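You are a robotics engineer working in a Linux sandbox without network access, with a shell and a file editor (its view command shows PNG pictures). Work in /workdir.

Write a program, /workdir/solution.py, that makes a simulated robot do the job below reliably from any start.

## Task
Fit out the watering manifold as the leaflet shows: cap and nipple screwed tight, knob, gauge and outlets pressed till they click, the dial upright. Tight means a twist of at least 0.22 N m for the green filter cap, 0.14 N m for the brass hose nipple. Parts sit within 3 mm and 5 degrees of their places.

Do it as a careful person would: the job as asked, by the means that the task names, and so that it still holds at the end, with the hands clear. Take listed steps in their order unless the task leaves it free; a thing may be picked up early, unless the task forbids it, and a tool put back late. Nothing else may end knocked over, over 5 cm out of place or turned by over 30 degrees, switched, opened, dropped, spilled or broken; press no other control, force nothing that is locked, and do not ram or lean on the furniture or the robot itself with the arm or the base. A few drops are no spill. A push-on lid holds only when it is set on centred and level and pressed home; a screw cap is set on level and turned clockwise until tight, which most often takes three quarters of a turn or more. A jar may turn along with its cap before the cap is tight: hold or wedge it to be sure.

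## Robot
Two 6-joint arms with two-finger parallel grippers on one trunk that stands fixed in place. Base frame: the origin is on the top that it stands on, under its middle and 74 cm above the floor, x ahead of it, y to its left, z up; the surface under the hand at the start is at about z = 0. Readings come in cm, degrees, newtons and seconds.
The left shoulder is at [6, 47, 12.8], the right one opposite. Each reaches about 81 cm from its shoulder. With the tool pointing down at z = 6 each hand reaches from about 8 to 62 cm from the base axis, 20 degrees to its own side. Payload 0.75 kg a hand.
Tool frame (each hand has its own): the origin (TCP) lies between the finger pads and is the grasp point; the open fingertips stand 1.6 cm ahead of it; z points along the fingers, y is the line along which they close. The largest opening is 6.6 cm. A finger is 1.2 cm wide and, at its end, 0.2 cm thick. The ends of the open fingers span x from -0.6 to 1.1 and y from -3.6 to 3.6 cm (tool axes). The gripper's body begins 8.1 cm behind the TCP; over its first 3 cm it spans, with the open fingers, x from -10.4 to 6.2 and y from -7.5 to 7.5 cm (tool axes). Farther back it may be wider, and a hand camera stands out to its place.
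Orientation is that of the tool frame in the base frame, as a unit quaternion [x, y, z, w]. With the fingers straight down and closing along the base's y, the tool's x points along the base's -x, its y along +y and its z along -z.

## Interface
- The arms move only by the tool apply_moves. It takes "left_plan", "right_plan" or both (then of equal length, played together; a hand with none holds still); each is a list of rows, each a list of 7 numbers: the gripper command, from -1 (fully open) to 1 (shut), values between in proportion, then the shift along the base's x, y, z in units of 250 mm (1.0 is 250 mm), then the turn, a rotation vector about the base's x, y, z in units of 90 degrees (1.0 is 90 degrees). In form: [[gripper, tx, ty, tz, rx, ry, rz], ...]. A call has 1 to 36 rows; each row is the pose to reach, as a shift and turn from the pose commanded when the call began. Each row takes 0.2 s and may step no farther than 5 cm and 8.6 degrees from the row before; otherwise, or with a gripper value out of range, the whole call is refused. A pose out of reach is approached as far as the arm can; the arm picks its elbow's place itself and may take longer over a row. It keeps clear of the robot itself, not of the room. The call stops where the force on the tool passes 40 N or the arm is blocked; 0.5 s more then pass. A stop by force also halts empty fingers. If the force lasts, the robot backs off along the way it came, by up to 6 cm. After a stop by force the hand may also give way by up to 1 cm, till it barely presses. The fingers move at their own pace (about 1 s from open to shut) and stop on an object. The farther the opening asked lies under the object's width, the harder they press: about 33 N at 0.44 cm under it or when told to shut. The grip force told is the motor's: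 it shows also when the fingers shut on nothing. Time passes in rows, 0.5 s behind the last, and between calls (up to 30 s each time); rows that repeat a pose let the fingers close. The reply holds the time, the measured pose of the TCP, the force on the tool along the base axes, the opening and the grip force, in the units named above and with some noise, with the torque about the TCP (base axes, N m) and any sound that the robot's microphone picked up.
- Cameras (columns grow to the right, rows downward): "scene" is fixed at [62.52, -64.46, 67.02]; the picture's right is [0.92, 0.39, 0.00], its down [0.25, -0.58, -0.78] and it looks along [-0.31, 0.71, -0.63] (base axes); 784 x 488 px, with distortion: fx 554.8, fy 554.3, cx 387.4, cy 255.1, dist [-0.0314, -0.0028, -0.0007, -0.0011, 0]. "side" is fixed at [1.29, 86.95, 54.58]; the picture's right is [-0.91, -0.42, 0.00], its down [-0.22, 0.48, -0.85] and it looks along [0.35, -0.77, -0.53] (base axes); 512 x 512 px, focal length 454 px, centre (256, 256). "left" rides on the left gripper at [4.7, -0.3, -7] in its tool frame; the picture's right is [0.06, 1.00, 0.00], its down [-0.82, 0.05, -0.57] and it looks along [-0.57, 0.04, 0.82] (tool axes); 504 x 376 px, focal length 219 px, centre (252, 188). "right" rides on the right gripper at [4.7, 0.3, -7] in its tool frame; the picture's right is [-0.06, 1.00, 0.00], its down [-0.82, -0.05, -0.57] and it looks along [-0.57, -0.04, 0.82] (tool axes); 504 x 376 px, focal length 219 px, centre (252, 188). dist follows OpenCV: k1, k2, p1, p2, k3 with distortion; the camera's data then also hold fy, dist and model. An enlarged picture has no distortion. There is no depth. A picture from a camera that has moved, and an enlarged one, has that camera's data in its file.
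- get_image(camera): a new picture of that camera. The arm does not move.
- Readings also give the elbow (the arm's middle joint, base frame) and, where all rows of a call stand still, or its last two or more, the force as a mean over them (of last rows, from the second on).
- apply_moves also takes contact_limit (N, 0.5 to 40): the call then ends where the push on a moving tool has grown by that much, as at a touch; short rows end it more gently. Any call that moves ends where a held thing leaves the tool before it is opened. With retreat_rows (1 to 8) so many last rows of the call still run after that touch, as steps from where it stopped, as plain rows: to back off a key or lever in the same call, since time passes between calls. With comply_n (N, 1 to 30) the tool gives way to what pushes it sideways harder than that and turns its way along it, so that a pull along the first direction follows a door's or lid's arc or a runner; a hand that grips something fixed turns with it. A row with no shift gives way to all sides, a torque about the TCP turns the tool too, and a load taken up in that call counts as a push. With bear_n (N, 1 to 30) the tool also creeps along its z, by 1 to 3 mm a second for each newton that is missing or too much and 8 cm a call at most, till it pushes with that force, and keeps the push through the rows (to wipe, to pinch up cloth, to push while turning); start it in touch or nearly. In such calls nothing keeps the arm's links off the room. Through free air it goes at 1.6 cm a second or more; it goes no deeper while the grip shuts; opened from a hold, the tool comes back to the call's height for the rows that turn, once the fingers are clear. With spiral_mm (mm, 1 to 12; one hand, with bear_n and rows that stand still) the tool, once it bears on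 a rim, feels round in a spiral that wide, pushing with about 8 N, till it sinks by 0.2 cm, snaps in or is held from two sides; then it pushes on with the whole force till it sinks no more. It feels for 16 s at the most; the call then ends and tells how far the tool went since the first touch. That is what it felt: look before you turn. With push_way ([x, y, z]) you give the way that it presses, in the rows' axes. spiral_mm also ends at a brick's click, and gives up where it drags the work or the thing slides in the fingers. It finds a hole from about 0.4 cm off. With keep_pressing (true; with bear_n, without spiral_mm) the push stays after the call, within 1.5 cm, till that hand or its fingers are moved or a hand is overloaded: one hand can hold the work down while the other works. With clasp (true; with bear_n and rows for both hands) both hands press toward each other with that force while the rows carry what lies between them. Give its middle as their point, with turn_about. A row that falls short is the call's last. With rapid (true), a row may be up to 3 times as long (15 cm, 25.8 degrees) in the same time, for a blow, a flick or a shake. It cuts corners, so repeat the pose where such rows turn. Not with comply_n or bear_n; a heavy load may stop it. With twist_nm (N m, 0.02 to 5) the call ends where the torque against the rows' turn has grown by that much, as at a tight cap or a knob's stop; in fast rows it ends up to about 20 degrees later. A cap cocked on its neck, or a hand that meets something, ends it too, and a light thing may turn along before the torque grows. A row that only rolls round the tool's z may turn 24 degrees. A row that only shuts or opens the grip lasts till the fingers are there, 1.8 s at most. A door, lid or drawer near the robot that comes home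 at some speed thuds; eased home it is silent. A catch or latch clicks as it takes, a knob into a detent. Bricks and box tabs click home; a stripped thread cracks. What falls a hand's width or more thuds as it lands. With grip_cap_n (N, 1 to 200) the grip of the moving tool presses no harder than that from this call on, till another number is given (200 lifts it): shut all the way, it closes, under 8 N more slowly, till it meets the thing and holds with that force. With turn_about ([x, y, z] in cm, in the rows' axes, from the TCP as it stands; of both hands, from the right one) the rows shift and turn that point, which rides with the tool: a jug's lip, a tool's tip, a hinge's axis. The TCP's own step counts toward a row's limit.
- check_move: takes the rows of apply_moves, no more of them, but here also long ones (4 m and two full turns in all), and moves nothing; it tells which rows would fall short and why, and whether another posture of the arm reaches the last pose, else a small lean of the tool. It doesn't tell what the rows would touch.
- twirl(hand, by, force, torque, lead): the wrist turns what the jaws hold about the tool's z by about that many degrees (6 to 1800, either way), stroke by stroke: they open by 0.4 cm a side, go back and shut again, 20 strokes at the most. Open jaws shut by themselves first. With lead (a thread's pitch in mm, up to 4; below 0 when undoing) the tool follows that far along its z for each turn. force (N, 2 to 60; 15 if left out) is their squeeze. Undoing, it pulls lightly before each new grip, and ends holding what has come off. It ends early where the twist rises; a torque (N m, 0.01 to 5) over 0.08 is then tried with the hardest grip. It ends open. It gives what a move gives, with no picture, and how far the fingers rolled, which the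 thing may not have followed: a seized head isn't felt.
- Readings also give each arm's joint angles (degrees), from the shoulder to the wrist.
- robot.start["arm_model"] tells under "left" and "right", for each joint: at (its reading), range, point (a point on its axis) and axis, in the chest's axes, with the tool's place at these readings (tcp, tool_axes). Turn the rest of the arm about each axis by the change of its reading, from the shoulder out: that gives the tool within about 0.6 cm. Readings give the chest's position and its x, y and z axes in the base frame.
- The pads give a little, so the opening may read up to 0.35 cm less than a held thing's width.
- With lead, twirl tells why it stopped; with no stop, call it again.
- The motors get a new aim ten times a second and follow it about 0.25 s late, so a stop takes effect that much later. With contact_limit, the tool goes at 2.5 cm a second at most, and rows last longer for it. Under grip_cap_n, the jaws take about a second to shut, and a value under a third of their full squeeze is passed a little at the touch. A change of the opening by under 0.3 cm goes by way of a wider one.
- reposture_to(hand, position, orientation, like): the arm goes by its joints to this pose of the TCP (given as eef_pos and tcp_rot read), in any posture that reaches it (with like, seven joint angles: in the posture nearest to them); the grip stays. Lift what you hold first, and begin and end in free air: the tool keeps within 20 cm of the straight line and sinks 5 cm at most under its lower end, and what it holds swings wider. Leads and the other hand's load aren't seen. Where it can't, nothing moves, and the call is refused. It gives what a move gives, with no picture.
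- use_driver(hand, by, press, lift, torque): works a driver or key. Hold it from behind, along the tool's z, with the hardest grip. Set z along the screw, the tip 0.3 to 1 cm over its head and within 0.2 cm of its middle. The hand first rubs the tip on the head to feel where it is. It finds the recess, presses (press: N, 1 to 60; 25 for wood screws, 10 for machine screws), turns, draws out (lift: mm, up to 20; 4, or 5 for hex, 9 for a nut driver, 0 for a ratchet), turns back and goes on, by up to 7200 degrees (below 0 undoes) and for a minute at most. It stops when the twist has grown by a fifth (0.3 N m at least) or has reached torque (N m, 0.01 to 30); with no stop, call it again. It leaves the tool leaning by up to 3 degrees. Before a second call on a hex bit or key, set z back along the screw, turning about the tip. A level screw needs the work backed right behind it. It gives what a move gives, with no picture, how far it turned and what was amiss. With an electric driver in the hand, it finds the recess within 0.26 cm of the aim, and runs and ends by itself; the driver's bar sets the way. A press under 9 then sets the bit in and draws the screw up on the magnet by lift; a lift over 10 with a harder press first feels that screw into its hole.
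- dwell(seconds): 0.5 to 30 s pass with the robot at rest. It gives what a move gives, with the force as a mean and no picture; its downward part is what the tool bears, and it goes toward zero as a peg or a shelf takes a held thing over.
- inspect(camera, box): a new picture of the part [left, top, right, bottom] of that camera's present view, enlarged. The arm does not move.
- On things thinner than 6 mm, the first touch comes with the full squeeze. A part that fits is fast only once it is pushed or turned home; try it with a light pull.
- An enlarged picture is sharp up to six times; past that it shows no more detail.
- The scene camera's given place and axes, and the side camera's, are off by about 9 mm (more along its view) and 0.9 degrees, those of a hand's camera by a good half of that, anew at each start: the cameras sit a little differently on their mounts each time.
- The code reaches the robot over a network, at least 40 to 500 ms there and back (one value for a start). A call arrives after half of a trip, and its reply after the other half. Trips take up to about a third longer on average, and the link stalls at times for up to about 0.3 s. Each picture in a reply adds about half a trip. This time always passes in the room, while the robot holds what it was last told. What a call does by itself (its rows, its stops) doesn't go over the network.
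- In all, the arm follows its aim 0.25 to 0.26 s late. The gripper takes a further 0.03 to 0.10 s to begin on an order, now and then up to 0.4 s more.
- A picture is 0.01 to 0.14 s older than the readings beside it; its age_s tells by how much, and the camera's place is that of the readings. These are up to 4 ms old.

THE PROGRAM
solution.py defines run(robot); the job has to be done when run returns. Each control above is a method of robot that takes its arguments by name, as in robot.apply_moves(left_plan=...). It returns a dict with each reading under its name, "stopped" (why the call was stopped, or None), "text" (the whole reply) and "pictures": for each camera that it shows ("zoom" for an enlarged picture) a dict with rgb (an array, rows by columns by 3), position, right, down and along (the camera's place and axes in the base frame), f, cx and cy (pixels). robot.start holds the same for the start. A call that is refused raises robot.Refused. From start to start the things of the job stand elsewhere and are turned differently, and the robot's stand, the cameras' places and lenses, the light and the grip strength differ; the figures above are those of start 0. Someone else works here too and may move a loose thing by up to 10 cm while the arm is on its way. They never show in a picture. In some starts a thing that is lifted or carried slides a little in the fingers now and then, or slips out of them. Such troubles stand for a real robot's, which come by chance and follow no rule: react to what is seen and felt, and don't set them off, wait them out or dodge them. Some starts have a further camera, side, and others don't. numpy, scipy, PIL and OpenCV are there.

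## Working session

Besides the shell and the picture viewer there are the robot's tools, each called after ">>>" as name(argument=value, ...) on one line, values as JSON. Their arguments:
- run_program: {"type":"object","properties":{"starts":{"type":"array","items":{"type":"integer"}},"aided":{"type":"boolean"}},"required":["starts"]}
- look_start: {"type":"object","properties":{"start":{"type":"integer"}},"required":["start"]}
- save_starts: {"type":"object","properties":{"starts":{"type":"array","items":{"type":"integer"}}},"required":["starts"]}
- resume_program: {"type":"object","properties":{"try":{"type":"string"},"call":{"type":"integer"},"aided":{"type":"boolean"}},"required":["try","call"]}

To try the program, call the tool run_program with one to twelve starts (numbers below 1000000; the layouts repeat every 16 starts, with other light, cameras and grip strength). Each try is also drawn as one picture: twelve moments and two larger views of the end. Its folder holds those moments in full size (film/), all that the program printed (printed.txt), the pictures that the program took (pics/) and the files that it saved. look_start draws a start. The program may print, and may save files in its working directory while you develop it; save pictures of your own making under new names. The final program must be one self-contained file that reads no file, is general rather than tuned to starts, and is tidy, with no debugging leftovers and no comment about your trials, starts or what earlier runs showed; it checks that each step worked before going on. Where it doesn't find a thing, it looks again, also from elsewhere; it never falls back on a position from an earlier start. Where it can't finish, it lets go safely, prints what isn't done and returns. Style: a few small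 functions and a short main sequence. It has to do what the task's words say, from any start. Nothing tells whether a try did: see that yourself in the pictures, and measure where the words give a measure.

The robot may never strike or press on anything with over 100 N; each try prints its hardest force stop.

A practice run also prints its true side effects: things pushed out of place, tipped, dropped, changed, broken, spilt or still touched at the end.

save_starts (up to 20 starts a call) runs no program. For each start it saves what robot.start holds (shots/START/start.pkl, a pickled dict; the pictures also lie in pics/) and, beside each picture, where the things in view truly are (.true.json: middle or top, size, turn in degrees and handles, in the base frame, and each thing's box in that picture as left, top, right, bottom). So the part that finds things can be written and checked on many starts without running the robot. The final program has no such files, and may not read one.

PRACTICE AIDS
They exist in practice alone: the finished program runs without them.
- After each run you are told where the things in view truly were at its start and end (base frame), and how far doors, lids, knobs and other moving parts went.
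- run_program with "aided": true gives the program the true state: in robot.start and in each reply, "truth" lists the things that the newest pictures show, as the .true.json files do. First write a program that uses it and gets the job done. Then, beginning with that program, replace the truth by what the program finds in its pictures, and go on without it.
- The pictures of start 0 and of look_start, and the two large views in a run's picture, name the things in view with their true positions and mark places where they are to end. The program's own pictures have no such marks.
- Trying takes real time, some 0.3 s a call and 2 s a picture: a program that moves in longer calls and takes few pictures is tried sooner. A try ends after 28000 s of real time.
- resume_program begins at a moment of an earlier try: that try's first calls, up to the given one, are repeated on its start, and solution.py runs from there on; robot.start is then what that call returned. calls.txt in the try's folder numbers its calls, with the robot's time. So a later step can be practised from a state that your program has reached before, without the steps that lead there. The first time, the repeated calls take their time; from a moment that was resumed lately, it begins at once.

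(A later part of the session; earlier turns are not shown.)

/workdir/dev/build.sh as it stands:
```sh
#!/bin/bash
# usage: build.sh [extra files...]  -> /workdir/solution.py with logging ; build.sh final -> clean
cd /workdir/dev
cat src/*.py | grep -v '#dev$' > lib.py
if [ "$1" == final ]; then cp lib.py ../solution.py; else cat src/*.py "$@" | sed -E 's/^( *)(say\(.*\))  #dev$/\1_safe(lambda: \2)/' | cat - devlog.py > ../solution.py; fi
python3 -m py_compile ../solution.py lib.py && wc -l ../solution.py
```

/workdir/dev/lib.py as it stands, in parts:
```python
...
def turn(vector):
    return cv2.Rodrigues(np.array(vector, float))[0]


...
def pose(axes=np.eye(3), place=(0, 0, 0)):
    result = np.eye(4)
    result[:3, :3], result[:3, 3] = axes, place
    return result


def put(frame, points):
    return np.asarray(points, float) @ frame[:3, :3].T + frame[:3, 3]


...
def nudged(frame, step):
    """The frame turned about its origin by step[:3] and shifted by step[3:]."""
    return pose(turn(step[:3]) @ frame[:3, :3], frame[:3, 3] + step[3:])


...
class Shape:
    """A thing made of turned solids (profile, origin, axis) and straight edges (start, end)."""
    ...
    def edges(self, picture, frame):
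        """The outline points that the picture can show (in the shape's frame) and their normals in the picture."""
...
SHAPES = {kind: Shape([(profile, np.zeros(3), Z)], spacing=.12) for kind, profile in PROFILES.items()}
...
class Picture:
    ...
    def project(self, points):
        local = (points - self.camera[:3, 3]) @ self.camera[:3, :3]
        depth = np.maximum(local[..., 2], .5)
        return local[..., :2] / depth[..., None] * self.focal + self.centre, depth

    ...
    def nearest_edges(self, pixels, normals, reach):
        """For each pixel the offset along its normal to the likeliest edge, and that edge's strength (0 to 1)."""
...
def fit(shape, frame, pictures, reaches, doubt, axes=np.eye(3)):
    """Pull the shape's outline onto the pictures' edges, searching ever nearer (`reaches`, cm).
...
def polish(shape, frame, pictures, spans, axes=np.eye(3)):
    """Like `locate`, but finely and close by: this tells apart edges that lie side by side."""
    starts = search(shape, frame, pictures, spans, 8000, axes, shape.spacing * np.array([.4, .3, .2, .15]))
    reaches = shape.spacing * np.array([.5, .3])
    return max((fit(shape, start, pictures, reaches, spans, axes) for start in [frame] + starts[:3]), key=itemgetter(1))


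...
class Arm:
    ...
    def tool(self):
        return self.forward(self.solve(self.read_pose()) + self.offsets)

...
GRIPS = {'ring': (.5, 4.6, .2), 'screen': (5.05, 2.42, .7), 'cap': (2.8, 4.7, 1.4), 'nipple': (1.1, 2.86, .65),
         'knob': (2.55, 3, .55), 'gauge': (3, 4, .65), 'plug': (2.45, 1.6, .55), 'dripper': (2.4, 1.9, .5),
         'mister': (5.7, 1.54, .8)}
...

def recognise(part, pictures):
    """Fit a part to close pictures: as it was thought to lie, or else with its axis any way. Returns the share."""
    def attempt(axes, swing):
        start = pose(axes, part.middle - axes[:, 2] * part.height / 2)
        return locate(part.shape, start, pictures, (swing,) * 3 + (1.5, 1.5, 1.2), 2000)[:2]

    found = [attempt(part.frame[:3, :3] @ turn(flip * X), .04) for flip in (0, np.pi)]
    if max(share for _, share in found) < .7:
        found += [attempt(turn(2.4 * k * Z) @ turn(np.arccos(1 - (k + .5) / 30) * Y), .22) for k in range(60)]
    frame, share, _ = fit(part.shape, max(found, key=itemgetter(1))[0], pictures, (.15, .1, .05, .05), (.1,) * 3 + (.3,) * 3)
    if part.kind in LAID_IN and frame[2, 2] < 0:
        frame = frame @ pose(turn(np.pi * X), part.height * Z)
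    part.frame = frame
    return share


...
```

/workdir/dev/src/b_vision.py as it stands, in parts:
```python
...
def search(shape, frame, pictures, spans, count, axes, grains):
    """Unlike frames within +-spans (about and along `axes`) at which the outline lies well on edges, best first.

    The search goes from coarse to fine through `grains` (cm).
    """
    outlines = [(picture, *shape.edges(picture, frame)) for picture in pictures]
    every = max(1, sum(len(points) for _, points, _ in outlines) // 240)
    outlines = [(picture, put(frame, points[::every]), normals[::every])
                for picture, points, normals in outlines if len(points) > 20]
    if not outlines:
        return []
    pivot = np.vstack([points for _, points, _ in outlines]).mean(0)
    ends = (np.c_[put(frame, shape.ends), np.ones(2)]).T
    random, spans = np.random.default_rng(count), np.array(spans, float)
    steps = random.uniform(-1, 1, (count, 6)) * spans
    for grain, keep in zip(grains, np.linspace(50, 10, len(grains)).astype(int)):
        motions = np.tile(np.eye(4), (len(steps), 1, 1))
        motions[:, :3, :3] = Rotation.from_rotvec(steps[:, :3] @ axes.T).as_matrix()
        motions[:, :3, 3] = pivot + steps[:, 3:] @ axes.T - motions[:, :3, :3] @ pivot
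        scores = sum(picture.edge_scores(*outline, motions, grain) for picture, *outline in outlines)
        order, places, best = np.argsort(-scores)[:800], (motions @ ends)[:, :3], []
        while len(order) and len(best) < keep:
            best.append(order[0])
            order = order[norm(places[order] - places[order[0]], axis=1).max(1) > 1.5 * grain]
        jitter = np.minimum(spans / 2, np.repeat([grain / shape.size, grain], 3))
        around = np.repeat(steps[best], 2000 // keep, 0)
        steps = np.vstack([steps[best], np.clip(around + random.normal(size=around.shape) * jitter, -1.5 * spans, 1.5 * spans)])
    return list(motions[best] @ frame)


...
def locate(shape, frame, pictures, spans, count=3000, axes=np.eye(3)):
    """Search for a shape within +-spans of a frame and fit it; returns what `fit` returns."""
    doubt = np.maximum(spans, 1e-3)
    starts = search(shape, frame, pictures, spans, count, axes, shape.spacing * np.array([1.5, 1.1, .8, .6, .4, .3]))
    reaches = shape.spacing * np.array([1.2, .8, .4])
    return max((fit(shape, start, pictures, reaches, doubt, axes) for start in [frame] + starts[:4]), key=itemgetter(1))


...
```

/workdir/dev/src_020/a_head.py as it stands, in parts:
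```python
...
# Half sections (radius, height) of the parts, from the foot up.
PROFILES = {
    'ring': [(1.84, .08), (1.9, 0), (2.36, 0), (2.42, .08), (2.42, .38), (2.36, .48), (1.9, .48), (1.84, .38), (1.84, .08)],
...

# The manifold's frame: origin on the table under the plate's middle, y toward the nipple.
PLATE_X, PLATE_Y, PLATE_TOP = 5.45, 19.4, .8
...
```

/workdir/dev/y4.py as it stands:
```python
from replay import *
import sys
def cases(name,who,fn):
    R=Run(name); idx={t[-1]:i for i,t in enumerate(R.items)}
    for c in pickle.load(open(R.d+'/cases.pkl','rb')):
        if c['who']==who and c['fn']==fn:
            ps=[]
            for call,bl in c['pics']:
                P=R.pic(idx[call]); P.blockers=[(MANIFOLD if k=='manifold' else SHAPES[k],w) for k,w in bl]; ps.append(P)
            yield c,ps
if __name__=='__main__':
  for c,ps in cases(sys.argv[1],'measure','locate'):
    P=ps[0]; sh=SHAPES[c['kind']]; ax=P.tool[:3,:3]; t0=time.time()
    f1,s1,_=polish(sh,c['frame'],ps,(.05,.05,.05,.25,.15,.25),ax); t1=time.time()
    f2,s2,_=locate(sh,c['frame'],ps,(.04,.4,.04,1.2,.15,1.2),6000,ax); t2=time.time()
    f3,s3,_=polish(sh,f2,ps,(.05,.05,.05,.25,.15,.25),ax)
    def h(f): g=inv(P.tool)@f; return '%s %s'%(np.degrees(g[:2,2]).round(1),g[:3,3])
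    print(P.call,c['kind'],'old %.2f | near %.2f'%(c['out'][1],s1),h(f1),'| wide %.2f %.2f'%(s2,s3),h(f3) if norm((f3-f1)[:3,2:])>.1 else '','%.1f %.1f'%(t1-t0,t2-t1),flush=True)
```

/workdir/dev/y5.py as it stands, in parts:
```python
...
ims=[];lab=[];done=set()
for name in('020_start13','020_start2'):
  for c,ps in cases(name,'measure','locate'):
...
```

View /workdir/tmp/a.png

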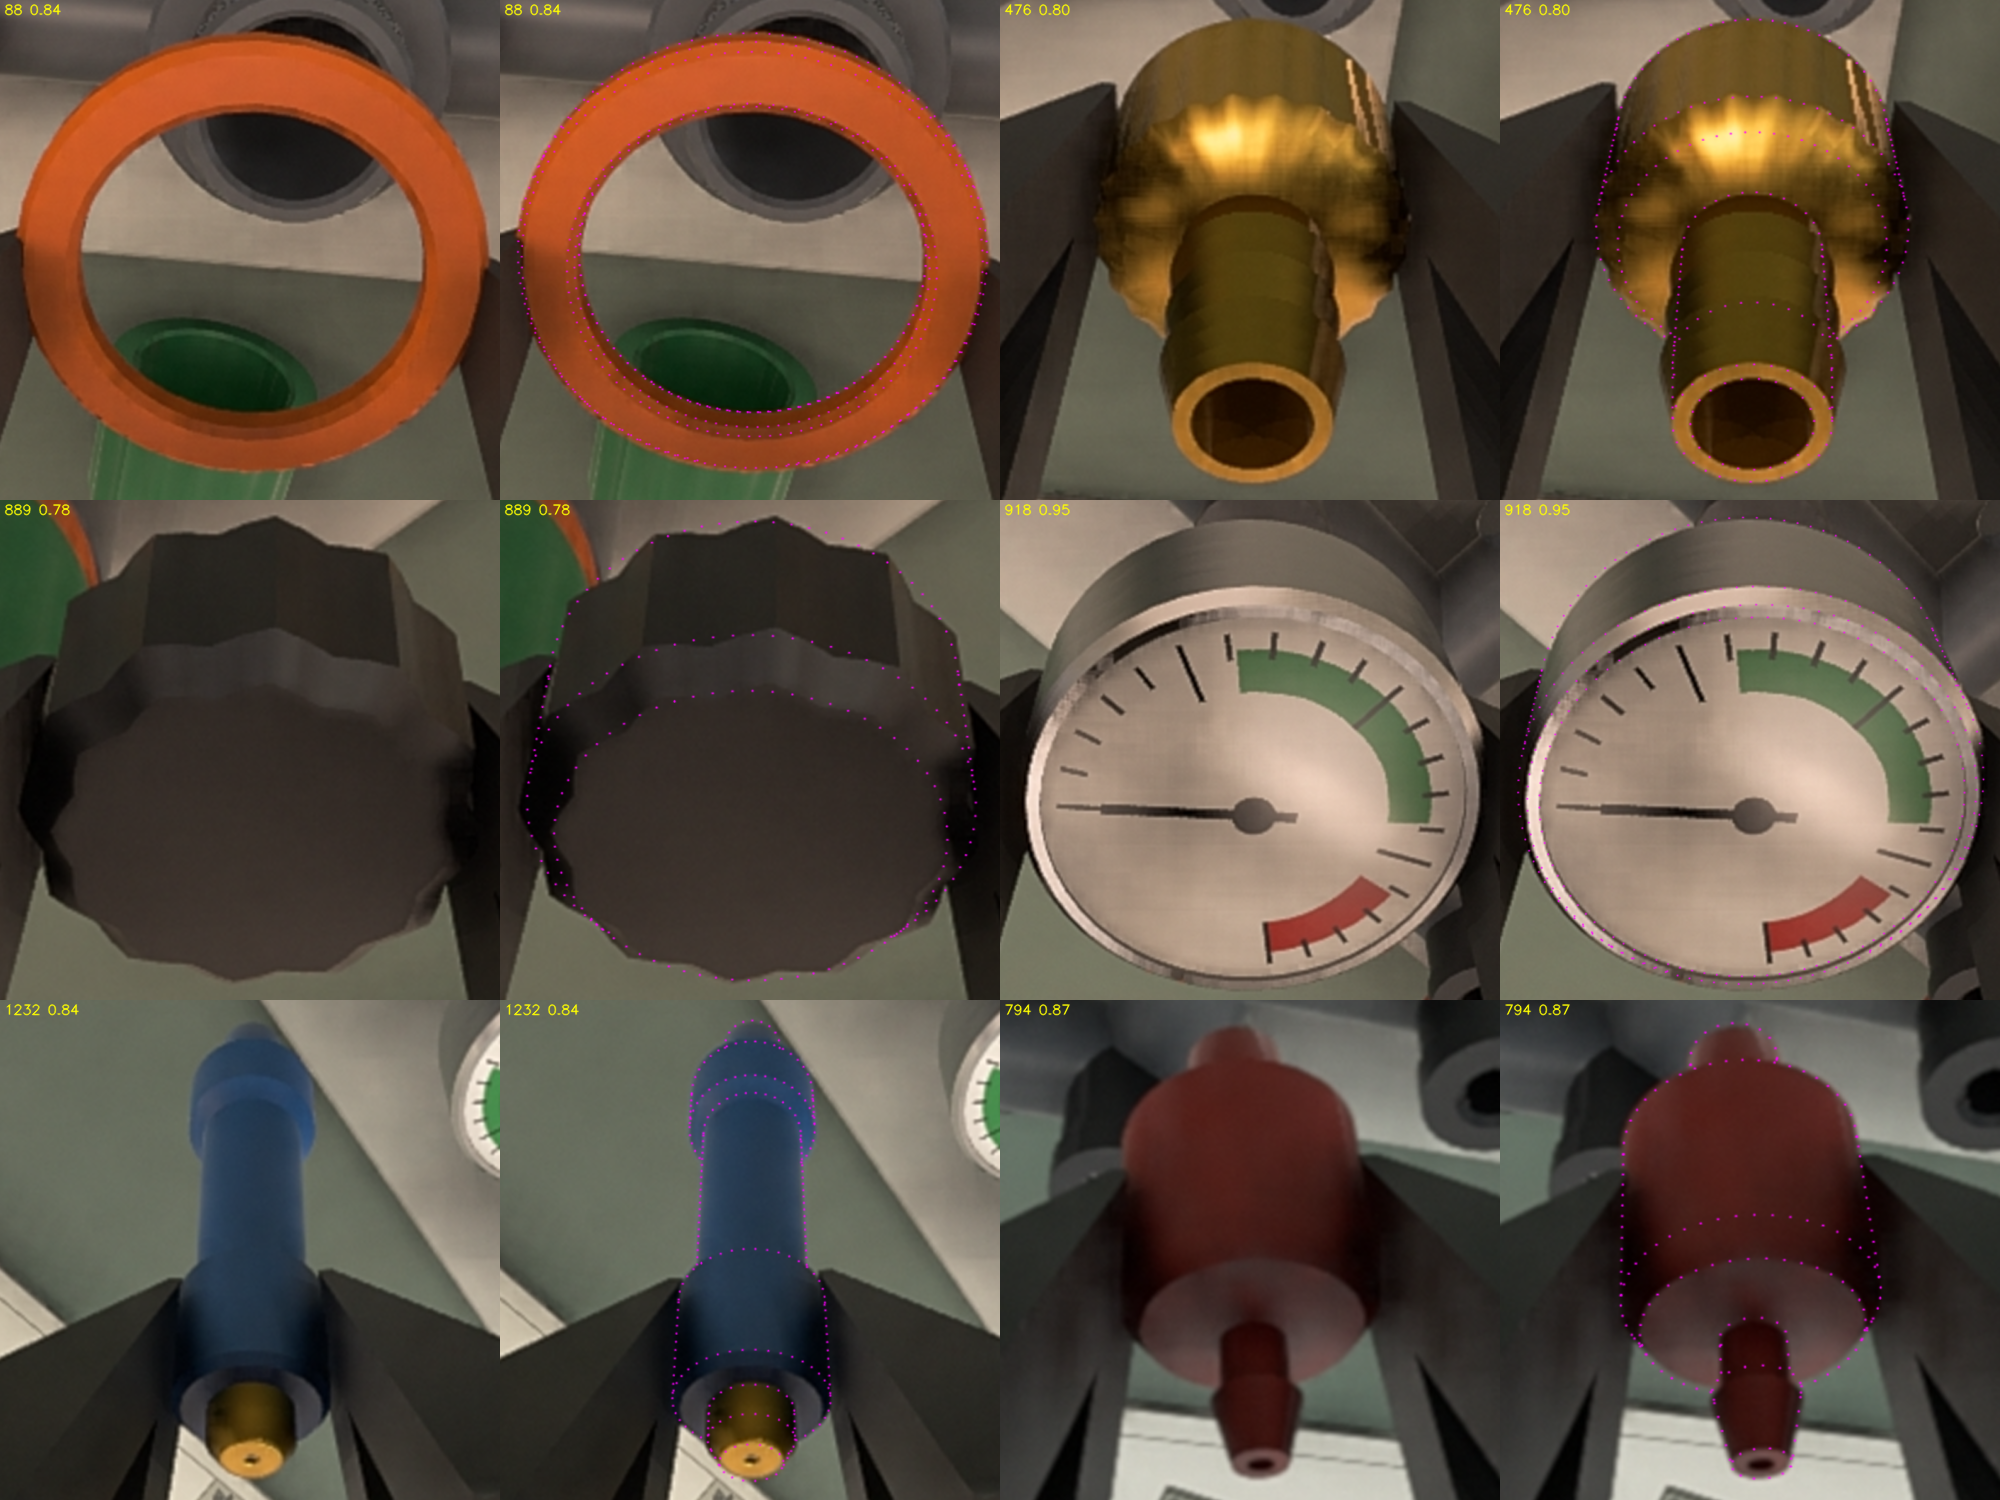

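```bash
cd /workdir/dev; cat > y6.py <<'E'
from y4 import *
import lib
F={'plug':(lambda a,b,c,d,e,f,g:[(0,0),(a,0),(.38,b),(.38,c),(d,c),(d,e),(f,3),(0,3)],[.3,.2,1.2,.8,2.85,.7,0]),
 'screen':(lambda a,b,c,d,e,f,g:[(a,0),(b,0),(c,d),(c,5.8-d),(b,5.8),(a,5.8),(a,0)],[.95,1.1,1.22,.15,0,0,0]),
 'mister':(lambda a,b,c,d,e,f,g:[(0,0),(.3,0),(.38,.2),(.38,1.2),(.8,1.2),(.8,a),(.62,b),(.62,c),(.8,d),(.8,e),(f,6.45),(.43,6.45),(.43,g),(.28,7.1),(0,7.1)],[1.92,2.05,4.85,4.97,6.3,.7,6.85]),
 'dripper':(lambda a,b,c,d,e,f,g:[(0,0),(.3,0),(.38,.2),(.38,a),(.95,a),(.95,b),(c,d),(e,d),(e,f),(.31,f),(g,4.1),(0,4.1)],[1.2,2.75,.81,3.02,.24,3.52,.18]),
 'nipple':(lambda a,b,c,d,e,f,g:[(0,1.6),(1.05,1.6),(1.05,0),(a,0),(a,b),(c,d),(e,d),(e,3.3),(f,3.4),(g,4.2),(.45,4.2),(.45,2.5)],[1.43,1.72,1.21,1.94,.62,.7,.58]),
 'cap':(lambda a,b,c,d,e,f,g:[(0,3.6),(a,3.6),(a,0),(b,0),(b,c),(d,4),(0,4)],[1.8,2.32,3.71,2.21,0,0,0]),
 'gauge':(lambda a,b,c,d,e,f,g:[(0,0),(.3,0),(.38,.2),(.38,1.2),(.6,1.2),(.6,a),(b,a),(b,c),(d,3.9),(e,3.9),(0,3.9)],[2.18,2,3.77,1.91,1.81,0,0]),
}
def soft(sh,f,ps):
    o=[]
    for P in ps:
        pts,n=sh.edges(P,f)
        if len(pts)<10: continue
        px,d=P.project(put(f,pts)); sc=P.focal/np.median(d)
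        off,st=P.nearest_edges(px,n,max(1.5,.06*sc)); o.append(np.sqrt(st)*np.exp(-(off/max(.7,.025*sc))**2))
    return np.concatenate(o).mean()
for kind in sys.argv[1:]:
    mk,v=F[kind]; v=np.array(v,float); C=[]
    for name in('020_start13','020_start2'):
        A=[(c['out'][0],ps) for c,ps in cases(name,'recognise','fit') if c['kind']==kind and c['out'][1]>.66 and (c['out'][0][2,3]<3 or c['out'][0][2,2]<.9)][:3]
        B=[(c['out'][0],ps) for c,ps in cases(name,'measure','fit') if c['kind']==kind and c['out'][1]>.74][:8:4]
        for f,ps in B: ps[0].covered[:]=0
        C+=A+B
    S=lambda v:Shape([(mk(*v),np.zeros(3),Z)],spacing=.12)
    sh=S(v); C=[(polish(sh,f,ps,(.03,.03,.03,.15,.15,.15))[0],ps) for f,ps in C]
    def score(v):
        sh=S(v); fs=[fit(sh,f,ps,(.05,),(.05,)*3+(.2,)*3)[0] for f,ps in C]
        return np.mean([soft(sh,f,ps) for f,(_,ps) in zip(fs,C)]),fs
    best,fs=score(v); print(kind,len(C),'start %.3f'%best,'old %.3f'%np.mean([soft(SHAPES[kind],fit(SHAPES[kind],f,ps,(.1,.05),(.05,)*3+(.2,)*3)[0],ps) for f,ps in C]))
    for step in (.04,.02,.02):
        for i in np.nonzero(v)[0]:
            for sg in (1,-1):
                for rep in range(3):
                    w=v.copy(); w[i]+=sg*step; s,fs=score(w)
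                    if s<=best+3e-4: break
                    v,best=w,s; C=[(f,ps) for f,(_,ps) in zip(fs,C)]
    print(' ',v,'%.3f'%best,flush=True)
E
(python3 y6.py plug mister cap gauge > ../tmp/p1.txt 2>&1 &) ; python3 y6.py screen dripper nipple; sleep 45; cat ../tmp/p1.txt
```

```text
screen 4 start 0.726 old 0.567
  [0.95 1.12 1.22 0.11 0.   0.   0.  ] 0.767
dripper 8 start 0.559 old 0.594
  [1.22 2.81 0.81 3.02 0.22 3.6  0.2 ] 0.617
nipple 7 start 0.518 old 0.524
  [1.45 1.7  1.17 1.92 0.62 0.76 0.58] 0.543
plug 8 start 0.549 old 0.519
  [0.34 0.08 1.18 0.8  2.89 0.7  0.  ] 0.598
mister 10 start 0.515 old 0.534
  [1.96 2.19 4.85 4.97 6.34 0.72 6.85] 0.569
cap 7 start 0.475 old 0.482
  [1.86 2.36 3.73 2.21 0.   0.   0.  ] 0.544
gauge 5 start 0.650 old 0.652
  [2.18 2.   3.77 1.91 1.81 0.   0.  ] 0.652
```

```bash
cd /workdir/dev; python3 - <<'E'
s=open('src/a_head.py').read()
a=s.index("PROFILES = {");b=s.index("# The manifold's frame")
s=s[:a]+'''STEM = [(0, 0), (.33, 0), (.38, .12), (.38, 1.2)]
PROFILES = {
    'ring': [(1.84, .08), (1.9, 0), (2.36, 0), (2.42, .08), (2.42, .38), (2.36, .48), (1.9, .48), (1.84, .38), (1.84, .08)],
    'screen': [(.95, 0), (1.12, 0), (1.22, .11), (1.22, 5.69), (1.12, 5.8), (.95, 5.8), (.95, 0)],
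    'cap': [(0, 3.6), (1.86, 3.6), (1.86, 0), (2.36, 0), (2.36, 3.73), (2.21, 4), (0, 4)],
    'nipple': [(0, 1.6), (1.05, 1.6), (1.05, 0), (1.45, 0), (1.45, 1.7), (1.17, 1.92), (.62, 1.92), (.62, 3.3), (.76, 3.4),
               (.58, 4.2), (.45, 4.2), (.45, 2.5)],
    'knob': STEM + [(.92, 1.2), (.92, 1.73), (1.51, 1.73), (1.51, 3.03), (1.3, 3.3), (0, 3.3)],
    'gauge': STEM + [(.6, 1.2), (.6, 2.18), (2, 2.18), (2, 3.77), (1.91, 3.9), (1.81, 3.9), (0, 3.9)],
    'plug': STEM + [(.8, 1.2), (.8, 2.89), (.7, 3), (0, 3)],
    'dripper': STEM + [(.95, 1.2), (.95, 2.81), (.81, 3.02), (.22, 3.02), (.22, 3.6), (.31, 3.6), (.2, 4.1), (0, 4.1)],
    'mister': STEM + [(.8, 1.2), (.8, 1.96), (.62, 2.19), (.62, 4.85), (.8, 4.97), (.8, 6.34), (.72, 6.45), (.43, 6.45),
                      (.43, 6.85), (.28, 7.1), (0, 7.1)],
}

'''+s[b:]
open('src/a_head.py','w').write(s)
E
./build.sh; cat > y7.py <<'E'
from y4 import *
for c,ps in cases(sys.argv[1],'measure','locate'):
    P=ps[0]; sh=SHAPES[c['kind']]; ax=P.tool[:3,:3]; t0=time.time(); P.covered[:]=0; P.blockers=[]
    near=fit(sh,c['frame'],ps,(.15,.1,.05),(.02,.03,.02,.3,.2,.3),ax)
    wide=locate(sh,c['frame'],ps,(.04,.4,.04,1.2,.15,1.2),6000,ax)
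    A=[near]+[polish(sh,f[0],ps,(.04,.04,.04,.2,.12,.2),ax) for f in (near,wide)]
    def h(f): g=inv(P.tool)@f; return '%s %s'%(np.degrees(g[:2,2]).round(1),g[:3,3])
    print(P.call,c['kind'],'%.2f'%A[0][1],h(A[0][0]),*['| %.2f %s'%(a[1],h(a[0]) if norm((a[0]-A[0][0])[:3,3])>.1 or norm((a[0]-A[0][0])[:3,2])>.025 else '') for a in A[1:]],flush=True)
print(time.time()-t0)
E
python3 y7.py 020_start13 > ../tmp/p1.txt & python3 y7.py 020_start2 > ../tmp/p2.txt; wait; grep "|.*\[" ../tmp/p1.txt ../tmp/p2.txt | cut -d: -f2; wc -l ../tmp/p[12].txt; tail -n1 ../tmp/p1.txt
```

```text
1487 ../solution.py
90 ring 0.80 [ 1.3 -0.1] [ 0.5  -0.    1.71] | 0.83 [3.2 0.5] [0.45 0.01 1.79] | 0.85 
94 ring 0.82 [ 0.7 -0.5] [0.5 0.  1.7] | 0.85 [ 2.9 -1. ] [0.45 0.02 1.79] | 0.85 [1.  1.5] [0.49 0.02 1.71]
142 cap 0.43 [-56.4  -0.6] [ 3.08  0.06 -0.64] | 0.97 [-57.    1.7] [ 3.27 -0.07 -0.52] | 0.97 [-57.1   1.7] [ 3.27 -0.07 -0.52]
164 cap 0.53 [-51.9  -0.4] [2.53 0.02 0.96] | 0.90 [-51.6   0.3] [ 2.72 -0.01  1.14] | 0.91 [-51.6   0.3] [ 2.72 -0.02  1.14]
166 cap 0.64 [-51.9   0.4] [ 2.62 -0.01  0.98] | 0.89 [-51.7   0.3] [ 2.72 -0.02  1.12] | 0.90 [-51.7   0.3] [ 2.73 -0.02  1.12]
173 cap 0.64 [-51.9   0.2] [ 2.64 -0.    0.98] | 0.89 [-51.7   0.3] [ 2.72 -0.02  1.12] | 0.90 [-51.7   0.3] [ 2.72 -0.02  1.12]
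891 knob 0.65 [-9.9  0.2] [ 0.74 -0.03  3.5 ] | 0.80  | 0.82 [-10.5  -1.4] [0.82 0.08 3.47]
894 knob 0.64 [-10.4   0.3] [ 0.76 -0.05  3.5 ] | 0.80 [-10.5  -0.8] [0.83 0.06 3.44] | 0.80 [-10.6  -1.6] [0.82 0.09 3.47]
897 knob 0.75 [-10.2   0.4] [ 0.77 -0.03  3.48] | 0.80  | 0.79 [-11.3  -1. ] [0.88 0.05 3.44]
918 gauge 0.73 [-0.7 -0.3] [ 0.17 -0.01  4.05] | 0.97 [-0.1  2.2] [ 0.39 -0.09  3.83] | 0.97 [-0.1  2.3] [ 0.39 -0.1   3.83]
920 gauge 0.68 [-0.8  2.4] [ 0.11 -0.11  4.06] | 0.97 [-0.8  2.6] [ 0.41 -0.12  3.94] | 0.98 [-0.1  2.3] [ 0.39 -0.1   3.83]
922 gauge 0.62 [-0.7  4.3] [ 0.12 -0.29  3.99] | 0.97 [0.  2.2] [ 0.38 -0.09  3.83] | 0.97 [-0.   2.2] [ 0.39 -0.09  3.83]
945 gauge 0.84 [-9.1  0.8] [ 0.76 -0.09  4.11] | 0.98 [-9.6 -0.7] [0.85 0.04 3.97] | 0.99 [-9.6 -0.7] [0.85 0.04 3.97]
947 gauge 0.56 [-9.9  0.4] [ 0.74 -0.15  4.04] | 0.99 [-9.5 -0.7] [0.85 0.04 3.97] | 0.98 [-9.6 -0.7] [0.85 0.04 3.97]
953 gauge 0.74 [-9.8 -0.8] [ 0.7  -0.01  4.19] | 0.97 [-9.6 -0.6] [0.85 0.04 3.97] | 0.97 [-9.5 -0.6] [0.85 0.04 3.97]
1015 plug 0.91 [-10.1  -0.4] [0.82 0.01 3.33] | 0.93  | 0.93 [-9.8 -0.4] [0.86 0.01 3.18]
111 screen 0.76 [-8.8 -0.1] [1.24 0.02 6.03] | 0.94  | 0.94 [-10.2   0.1] [1.28 0.02 5.92]
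241 knob 0.72 [-9.8 -0.2] [0.59 0.06 3.41] | 0.79 [-10.4   1.4] [ 0.67 -0.07  3.35] | 0.79 [-10.3   0.7] [ 0.68 -0.04  3.32]
243 knob 0.70 [-9.8 -0.1] [0.61 0.04 3.36] | 0.80 [-10.4   3. ] [ 0.69 -0.15  3.31] | 0.79 [-10.5   1.9] [ 0.69 -0.09  3.31]
246 knob 0.69 [-9.3 -0.4] [0.56 0.05 3.41] | 0.80 [-11.2   0.8] [ 0.77 -0.05  3.23] | 0.81 [-10.7   2.9] [ 0.74 -0.14  3.27]
267 gauge 0.57 [-1. -0.] [0.25 0.07 4.06] | 0.96 [ 0.3 -0.3] [0.4  0.03 3.97] | 0.69 [19.6 -0.9] [-1.25  0.17  4.58]
269 gauge 0.55 [ 0.1 -0.4] [0.09 0.11 4.21] | 0.82 [-0.4 -1.4] [0.39 0.12 4.14] | 0.66 [15.3 -0.4] [-0.91  0.09  4.52]
272 gauge 0.53 [-0.8 -0.6] [0.03 0.14 4.31] | 0.82 [ 2.3 -3.8] [0.14 0.33 4.23] | 0.67 [14.3 -1.1] [-0.83  0.14  4.51]
277 gauge 0.54 [12.6 -2.1] [-1.14  0.27  4.84] | 0.63 [15.5 -2.9] [-1.09  0.32  4.73] | 0.71 [19.4 -3.6] [-1.25  0.39  4.62]
281 gauge 0.50 [13.2 -2.1] [-1.14  0.32  4.75] | 0.63 [16.  -2.1] [-1.11  0.28  4.71] | 0.68 [19.3 -4.6] [-1.26  0.38  4.61]
311 gauge 0.29 [-9.2 -0.6] [0.97 0.18 3.99] | 0.39 [-8.   3.1] [ 1.21 -0.13  4.2 ] | 0.93 [-37.1  -0.1] [2.47 0.03 3.31]
314 gauge 0.25 [-9.2 -0.7] [0.92 0.03 3.97] | 0.31 [-10.4  -4.7] [1.19 0.2  3.8 ] | 0.50 [-16.7  -0.5] [ 1.15 -0.16  2.39]
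1014 dripper 0.42 [-9.5 -1.4] [0.86 0.18 3.45] | 0.90 [-10.7  -1.4] [0.89 0.08 3.62] | 0.53 [-4.7 -3.2] [1.03 0.23 4.7 ]
1072 mister 0.85 [-10.   -1.3] [1.16 0.13 6.41] | 0.89 [-10.3  -1.2] [1.15 0.12 6.51] | 0.88 
1105 mister 0.52 [-9.8 -0.8] [1.38 0.1  6.38] | 0.68 [-13.5  -0.1] [1.73 0.02 6.15] | 0.89 [-26.1  -0.4] [2.9  0.06 5.87]
1109 mister 0.56 [-30.2  -1.1] [3.42 0.14 5.56] | 0.88 [-26.5  -0.2] [2.89 0.04 5.95] | 0.89 [-26.1  -0.2] [2.87 0.04 5.93]
1162 mister 0.66 [-9.2 -0.6] [1.12 0.13 6.24] | 0.88 [-9.8 -1.8] [1.15 0.18 6.15] | 0.88 [-9.6 -1.8] [1.14 0.18 6.16]
1257 mister 0.60 [-9.5  0.1] [1.34 0.06 6.4 ] | 0.89 [-9.9 -0.9] [1.38 0.09 6.22] | 0.89 [-10.1  -0.9] [1.39 0.09 6.22]
1293 mister 0.61 [-10.5   0.1] [1.41 0.05 6.37] | 0.90  | 0.90 [-10.4  -0.7] [1.4  0.07 6.48]
  49 ../tmp/p1.txt
  71 ../tmp/p2.txt
 120 total
0.9749546051025391
```

```bash
cd /workdir/dev; cat > y8.py <<'E'
from y4 import *
import lib
# wide search test: perturb the best pose by a slip and see whether it is found again
rnd=np.random.default_rng(1); res={}
for name in sys.argv[1:]:
  seen=Counter()
  for c,ps in cases(name,'measure','locate'):
    k=c['kind']; seen[k]+=1
    if seen[k]>(3 if k=='gauge' else 1): continue
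    P=ps[0]; sh=SHAPES[k]; ax=P.tool[:3,:3]; P.covered[:]=0; P.blockers=[]
    if k=='gauge' and seen[k]>1: start=P.tool@h0
    else: start=c['frame']
    best=max((polish(sh,nudged(start,rnd.normal(size=6)*(.01,.01,0,.05,.05,.05)),ps,(.04,.04,.04,.2,.12,.2),ax) for _ in range(3)),key=itemgetter(1)); h0=inv(P.tool)@best[0]
    ok=0; t0=time.time(); N=5
    for _ in range(N):
        g=put(h0,GRIPS[k][0]*Z); Rm=turn(rnd.uniform(-.3,.3)*Y)
        h=pose(Rm,g-Rm@g+rnd.uniform(-1,1,3)*(.4,.08,.6))@h0
        wide=locate(sh,P.tool@h,ps,(.04,.4,.04,1,.15,1),8000,ax)
        f,s,_=polish(sh,wide[0],ps,(.04,.04,.04,.2,.12,.2),ax)
        ok+=norm((f-best[0])[:3,3])<.25 and norm((f-best[0])[:3,2])<.06
    print(name,k,'%.2f'%best[1],ok,'/',N,'%.1fs'%((time.time()-t0)/N),flush=True)
E
python3 y8.py 020_start13 > ../tmp/p1.txt & python3 y8.py 020_start2 > ../tmp/p2.txt; wait; paste ../tmp/p1.txt ../tmp/p2.txt
python3 - <<'E'
s=open('src/b_vision.py').read()
s=s.replace("order, places, best = np.argsort(-scores)[:800], (motions @ ends)[:, :3], []","order, places, best = np.argsort(-scores)[:800], (motions @ ends)[:, :3], []\n        places = np.hstack([np.diag([1, 1, .2]) @ picture.camera[:3, :3].T @ places for picture in pictures[:2]])")
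open('src/b_vision.py','w').write(s)
E
./build.sh; python3 y8.py 020_start13 > ../tmp/p1.txt & python3 y8.py 020_start2 > ../tmp/p2.txt; wait; paste ../tmp/p1.txt ../tmp/p2.txt
```

```text
020_start13 ring 0.84 5 / 5 0.6s	020_start2 ring 0.87 5 / 5 0.5s
020_start13 screen 0.98 5 / 5 0.5s	020_start2 screen 0.95 5 / 5 0.5s
020_start13 cap 0.98 5 / 5 0.6s	020_start2 cap 0.83 5 / 5 0.5s
020_start13 nipple 0.86 4 / 5 0.6s	020_start2 knob 0.81 5 / 5 0.4s
020_start13 knob 0.78 3 / 5 0.4s	020_start2 gauge 0.97 1 / 5 0.7s
020_start13 gauge 0.97 5 / 5 0.7s	020_start2 gauge 0.96 4 / 5 0.6s
020_start13 gauge 0.98 5 / 5 0.6s	020_start2 gauge 0.97 3 / 5 0.6s
020_start13 gauge 0.97 5 / 5 0.6s	020_start2 plug 0.96 0 / 5 0.4s
020_start13 plug 0.93 1 / 5 0.3s	020_start2 dripper 0.90 4 / 5 0.4s
020_start13 mister 0.88 5 / 5 0.5s	020_start2 mister 0.89 5 / 5 0.5s
1488 ../solution.py
020_start13 ring 0.84 5 / 5 0.4s	020_start2 ring 0.88 5 / 5 0.5s
020_start13 screen 0.98 5 / 5 0.4s	020_start2 screen 0.95 5 / 5 0.4s
020_start13 cap 0.98 5 / 5 0.5s	020_start2 cap 0.83 5 / 5 0.5s
020_start13 nipple 0.87 4 / 5 0.4s	020_start2 knob 0.79 5 / 5 0.4s
020_start13 knob 0.79 5 / 5 0.3s	020_start2 gauge 0.96 1 / 5 0.4s
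020_start13 gauge 0.97 5 / 5 0.4s	020_start2 gauge 0.96 3 / 5 0.4s
020_start13 gauge 0.98 5 / 5 0.4s	020_start2 gauge 0.96 2 / 5 0.4s
020_start13 gauge 0.97 5 / 5 0.5s	020_start2 plug 0.96 1 / 5 0.3s
020_start13 plug 0.93 2 / 5 0.3s	020_start2 dripper 0.90 5 / 5 0.3s
020_start13 mister 0.90 5 / 5 0.6s	020_start2 mister 0.88 5 / 5 0.5s
```

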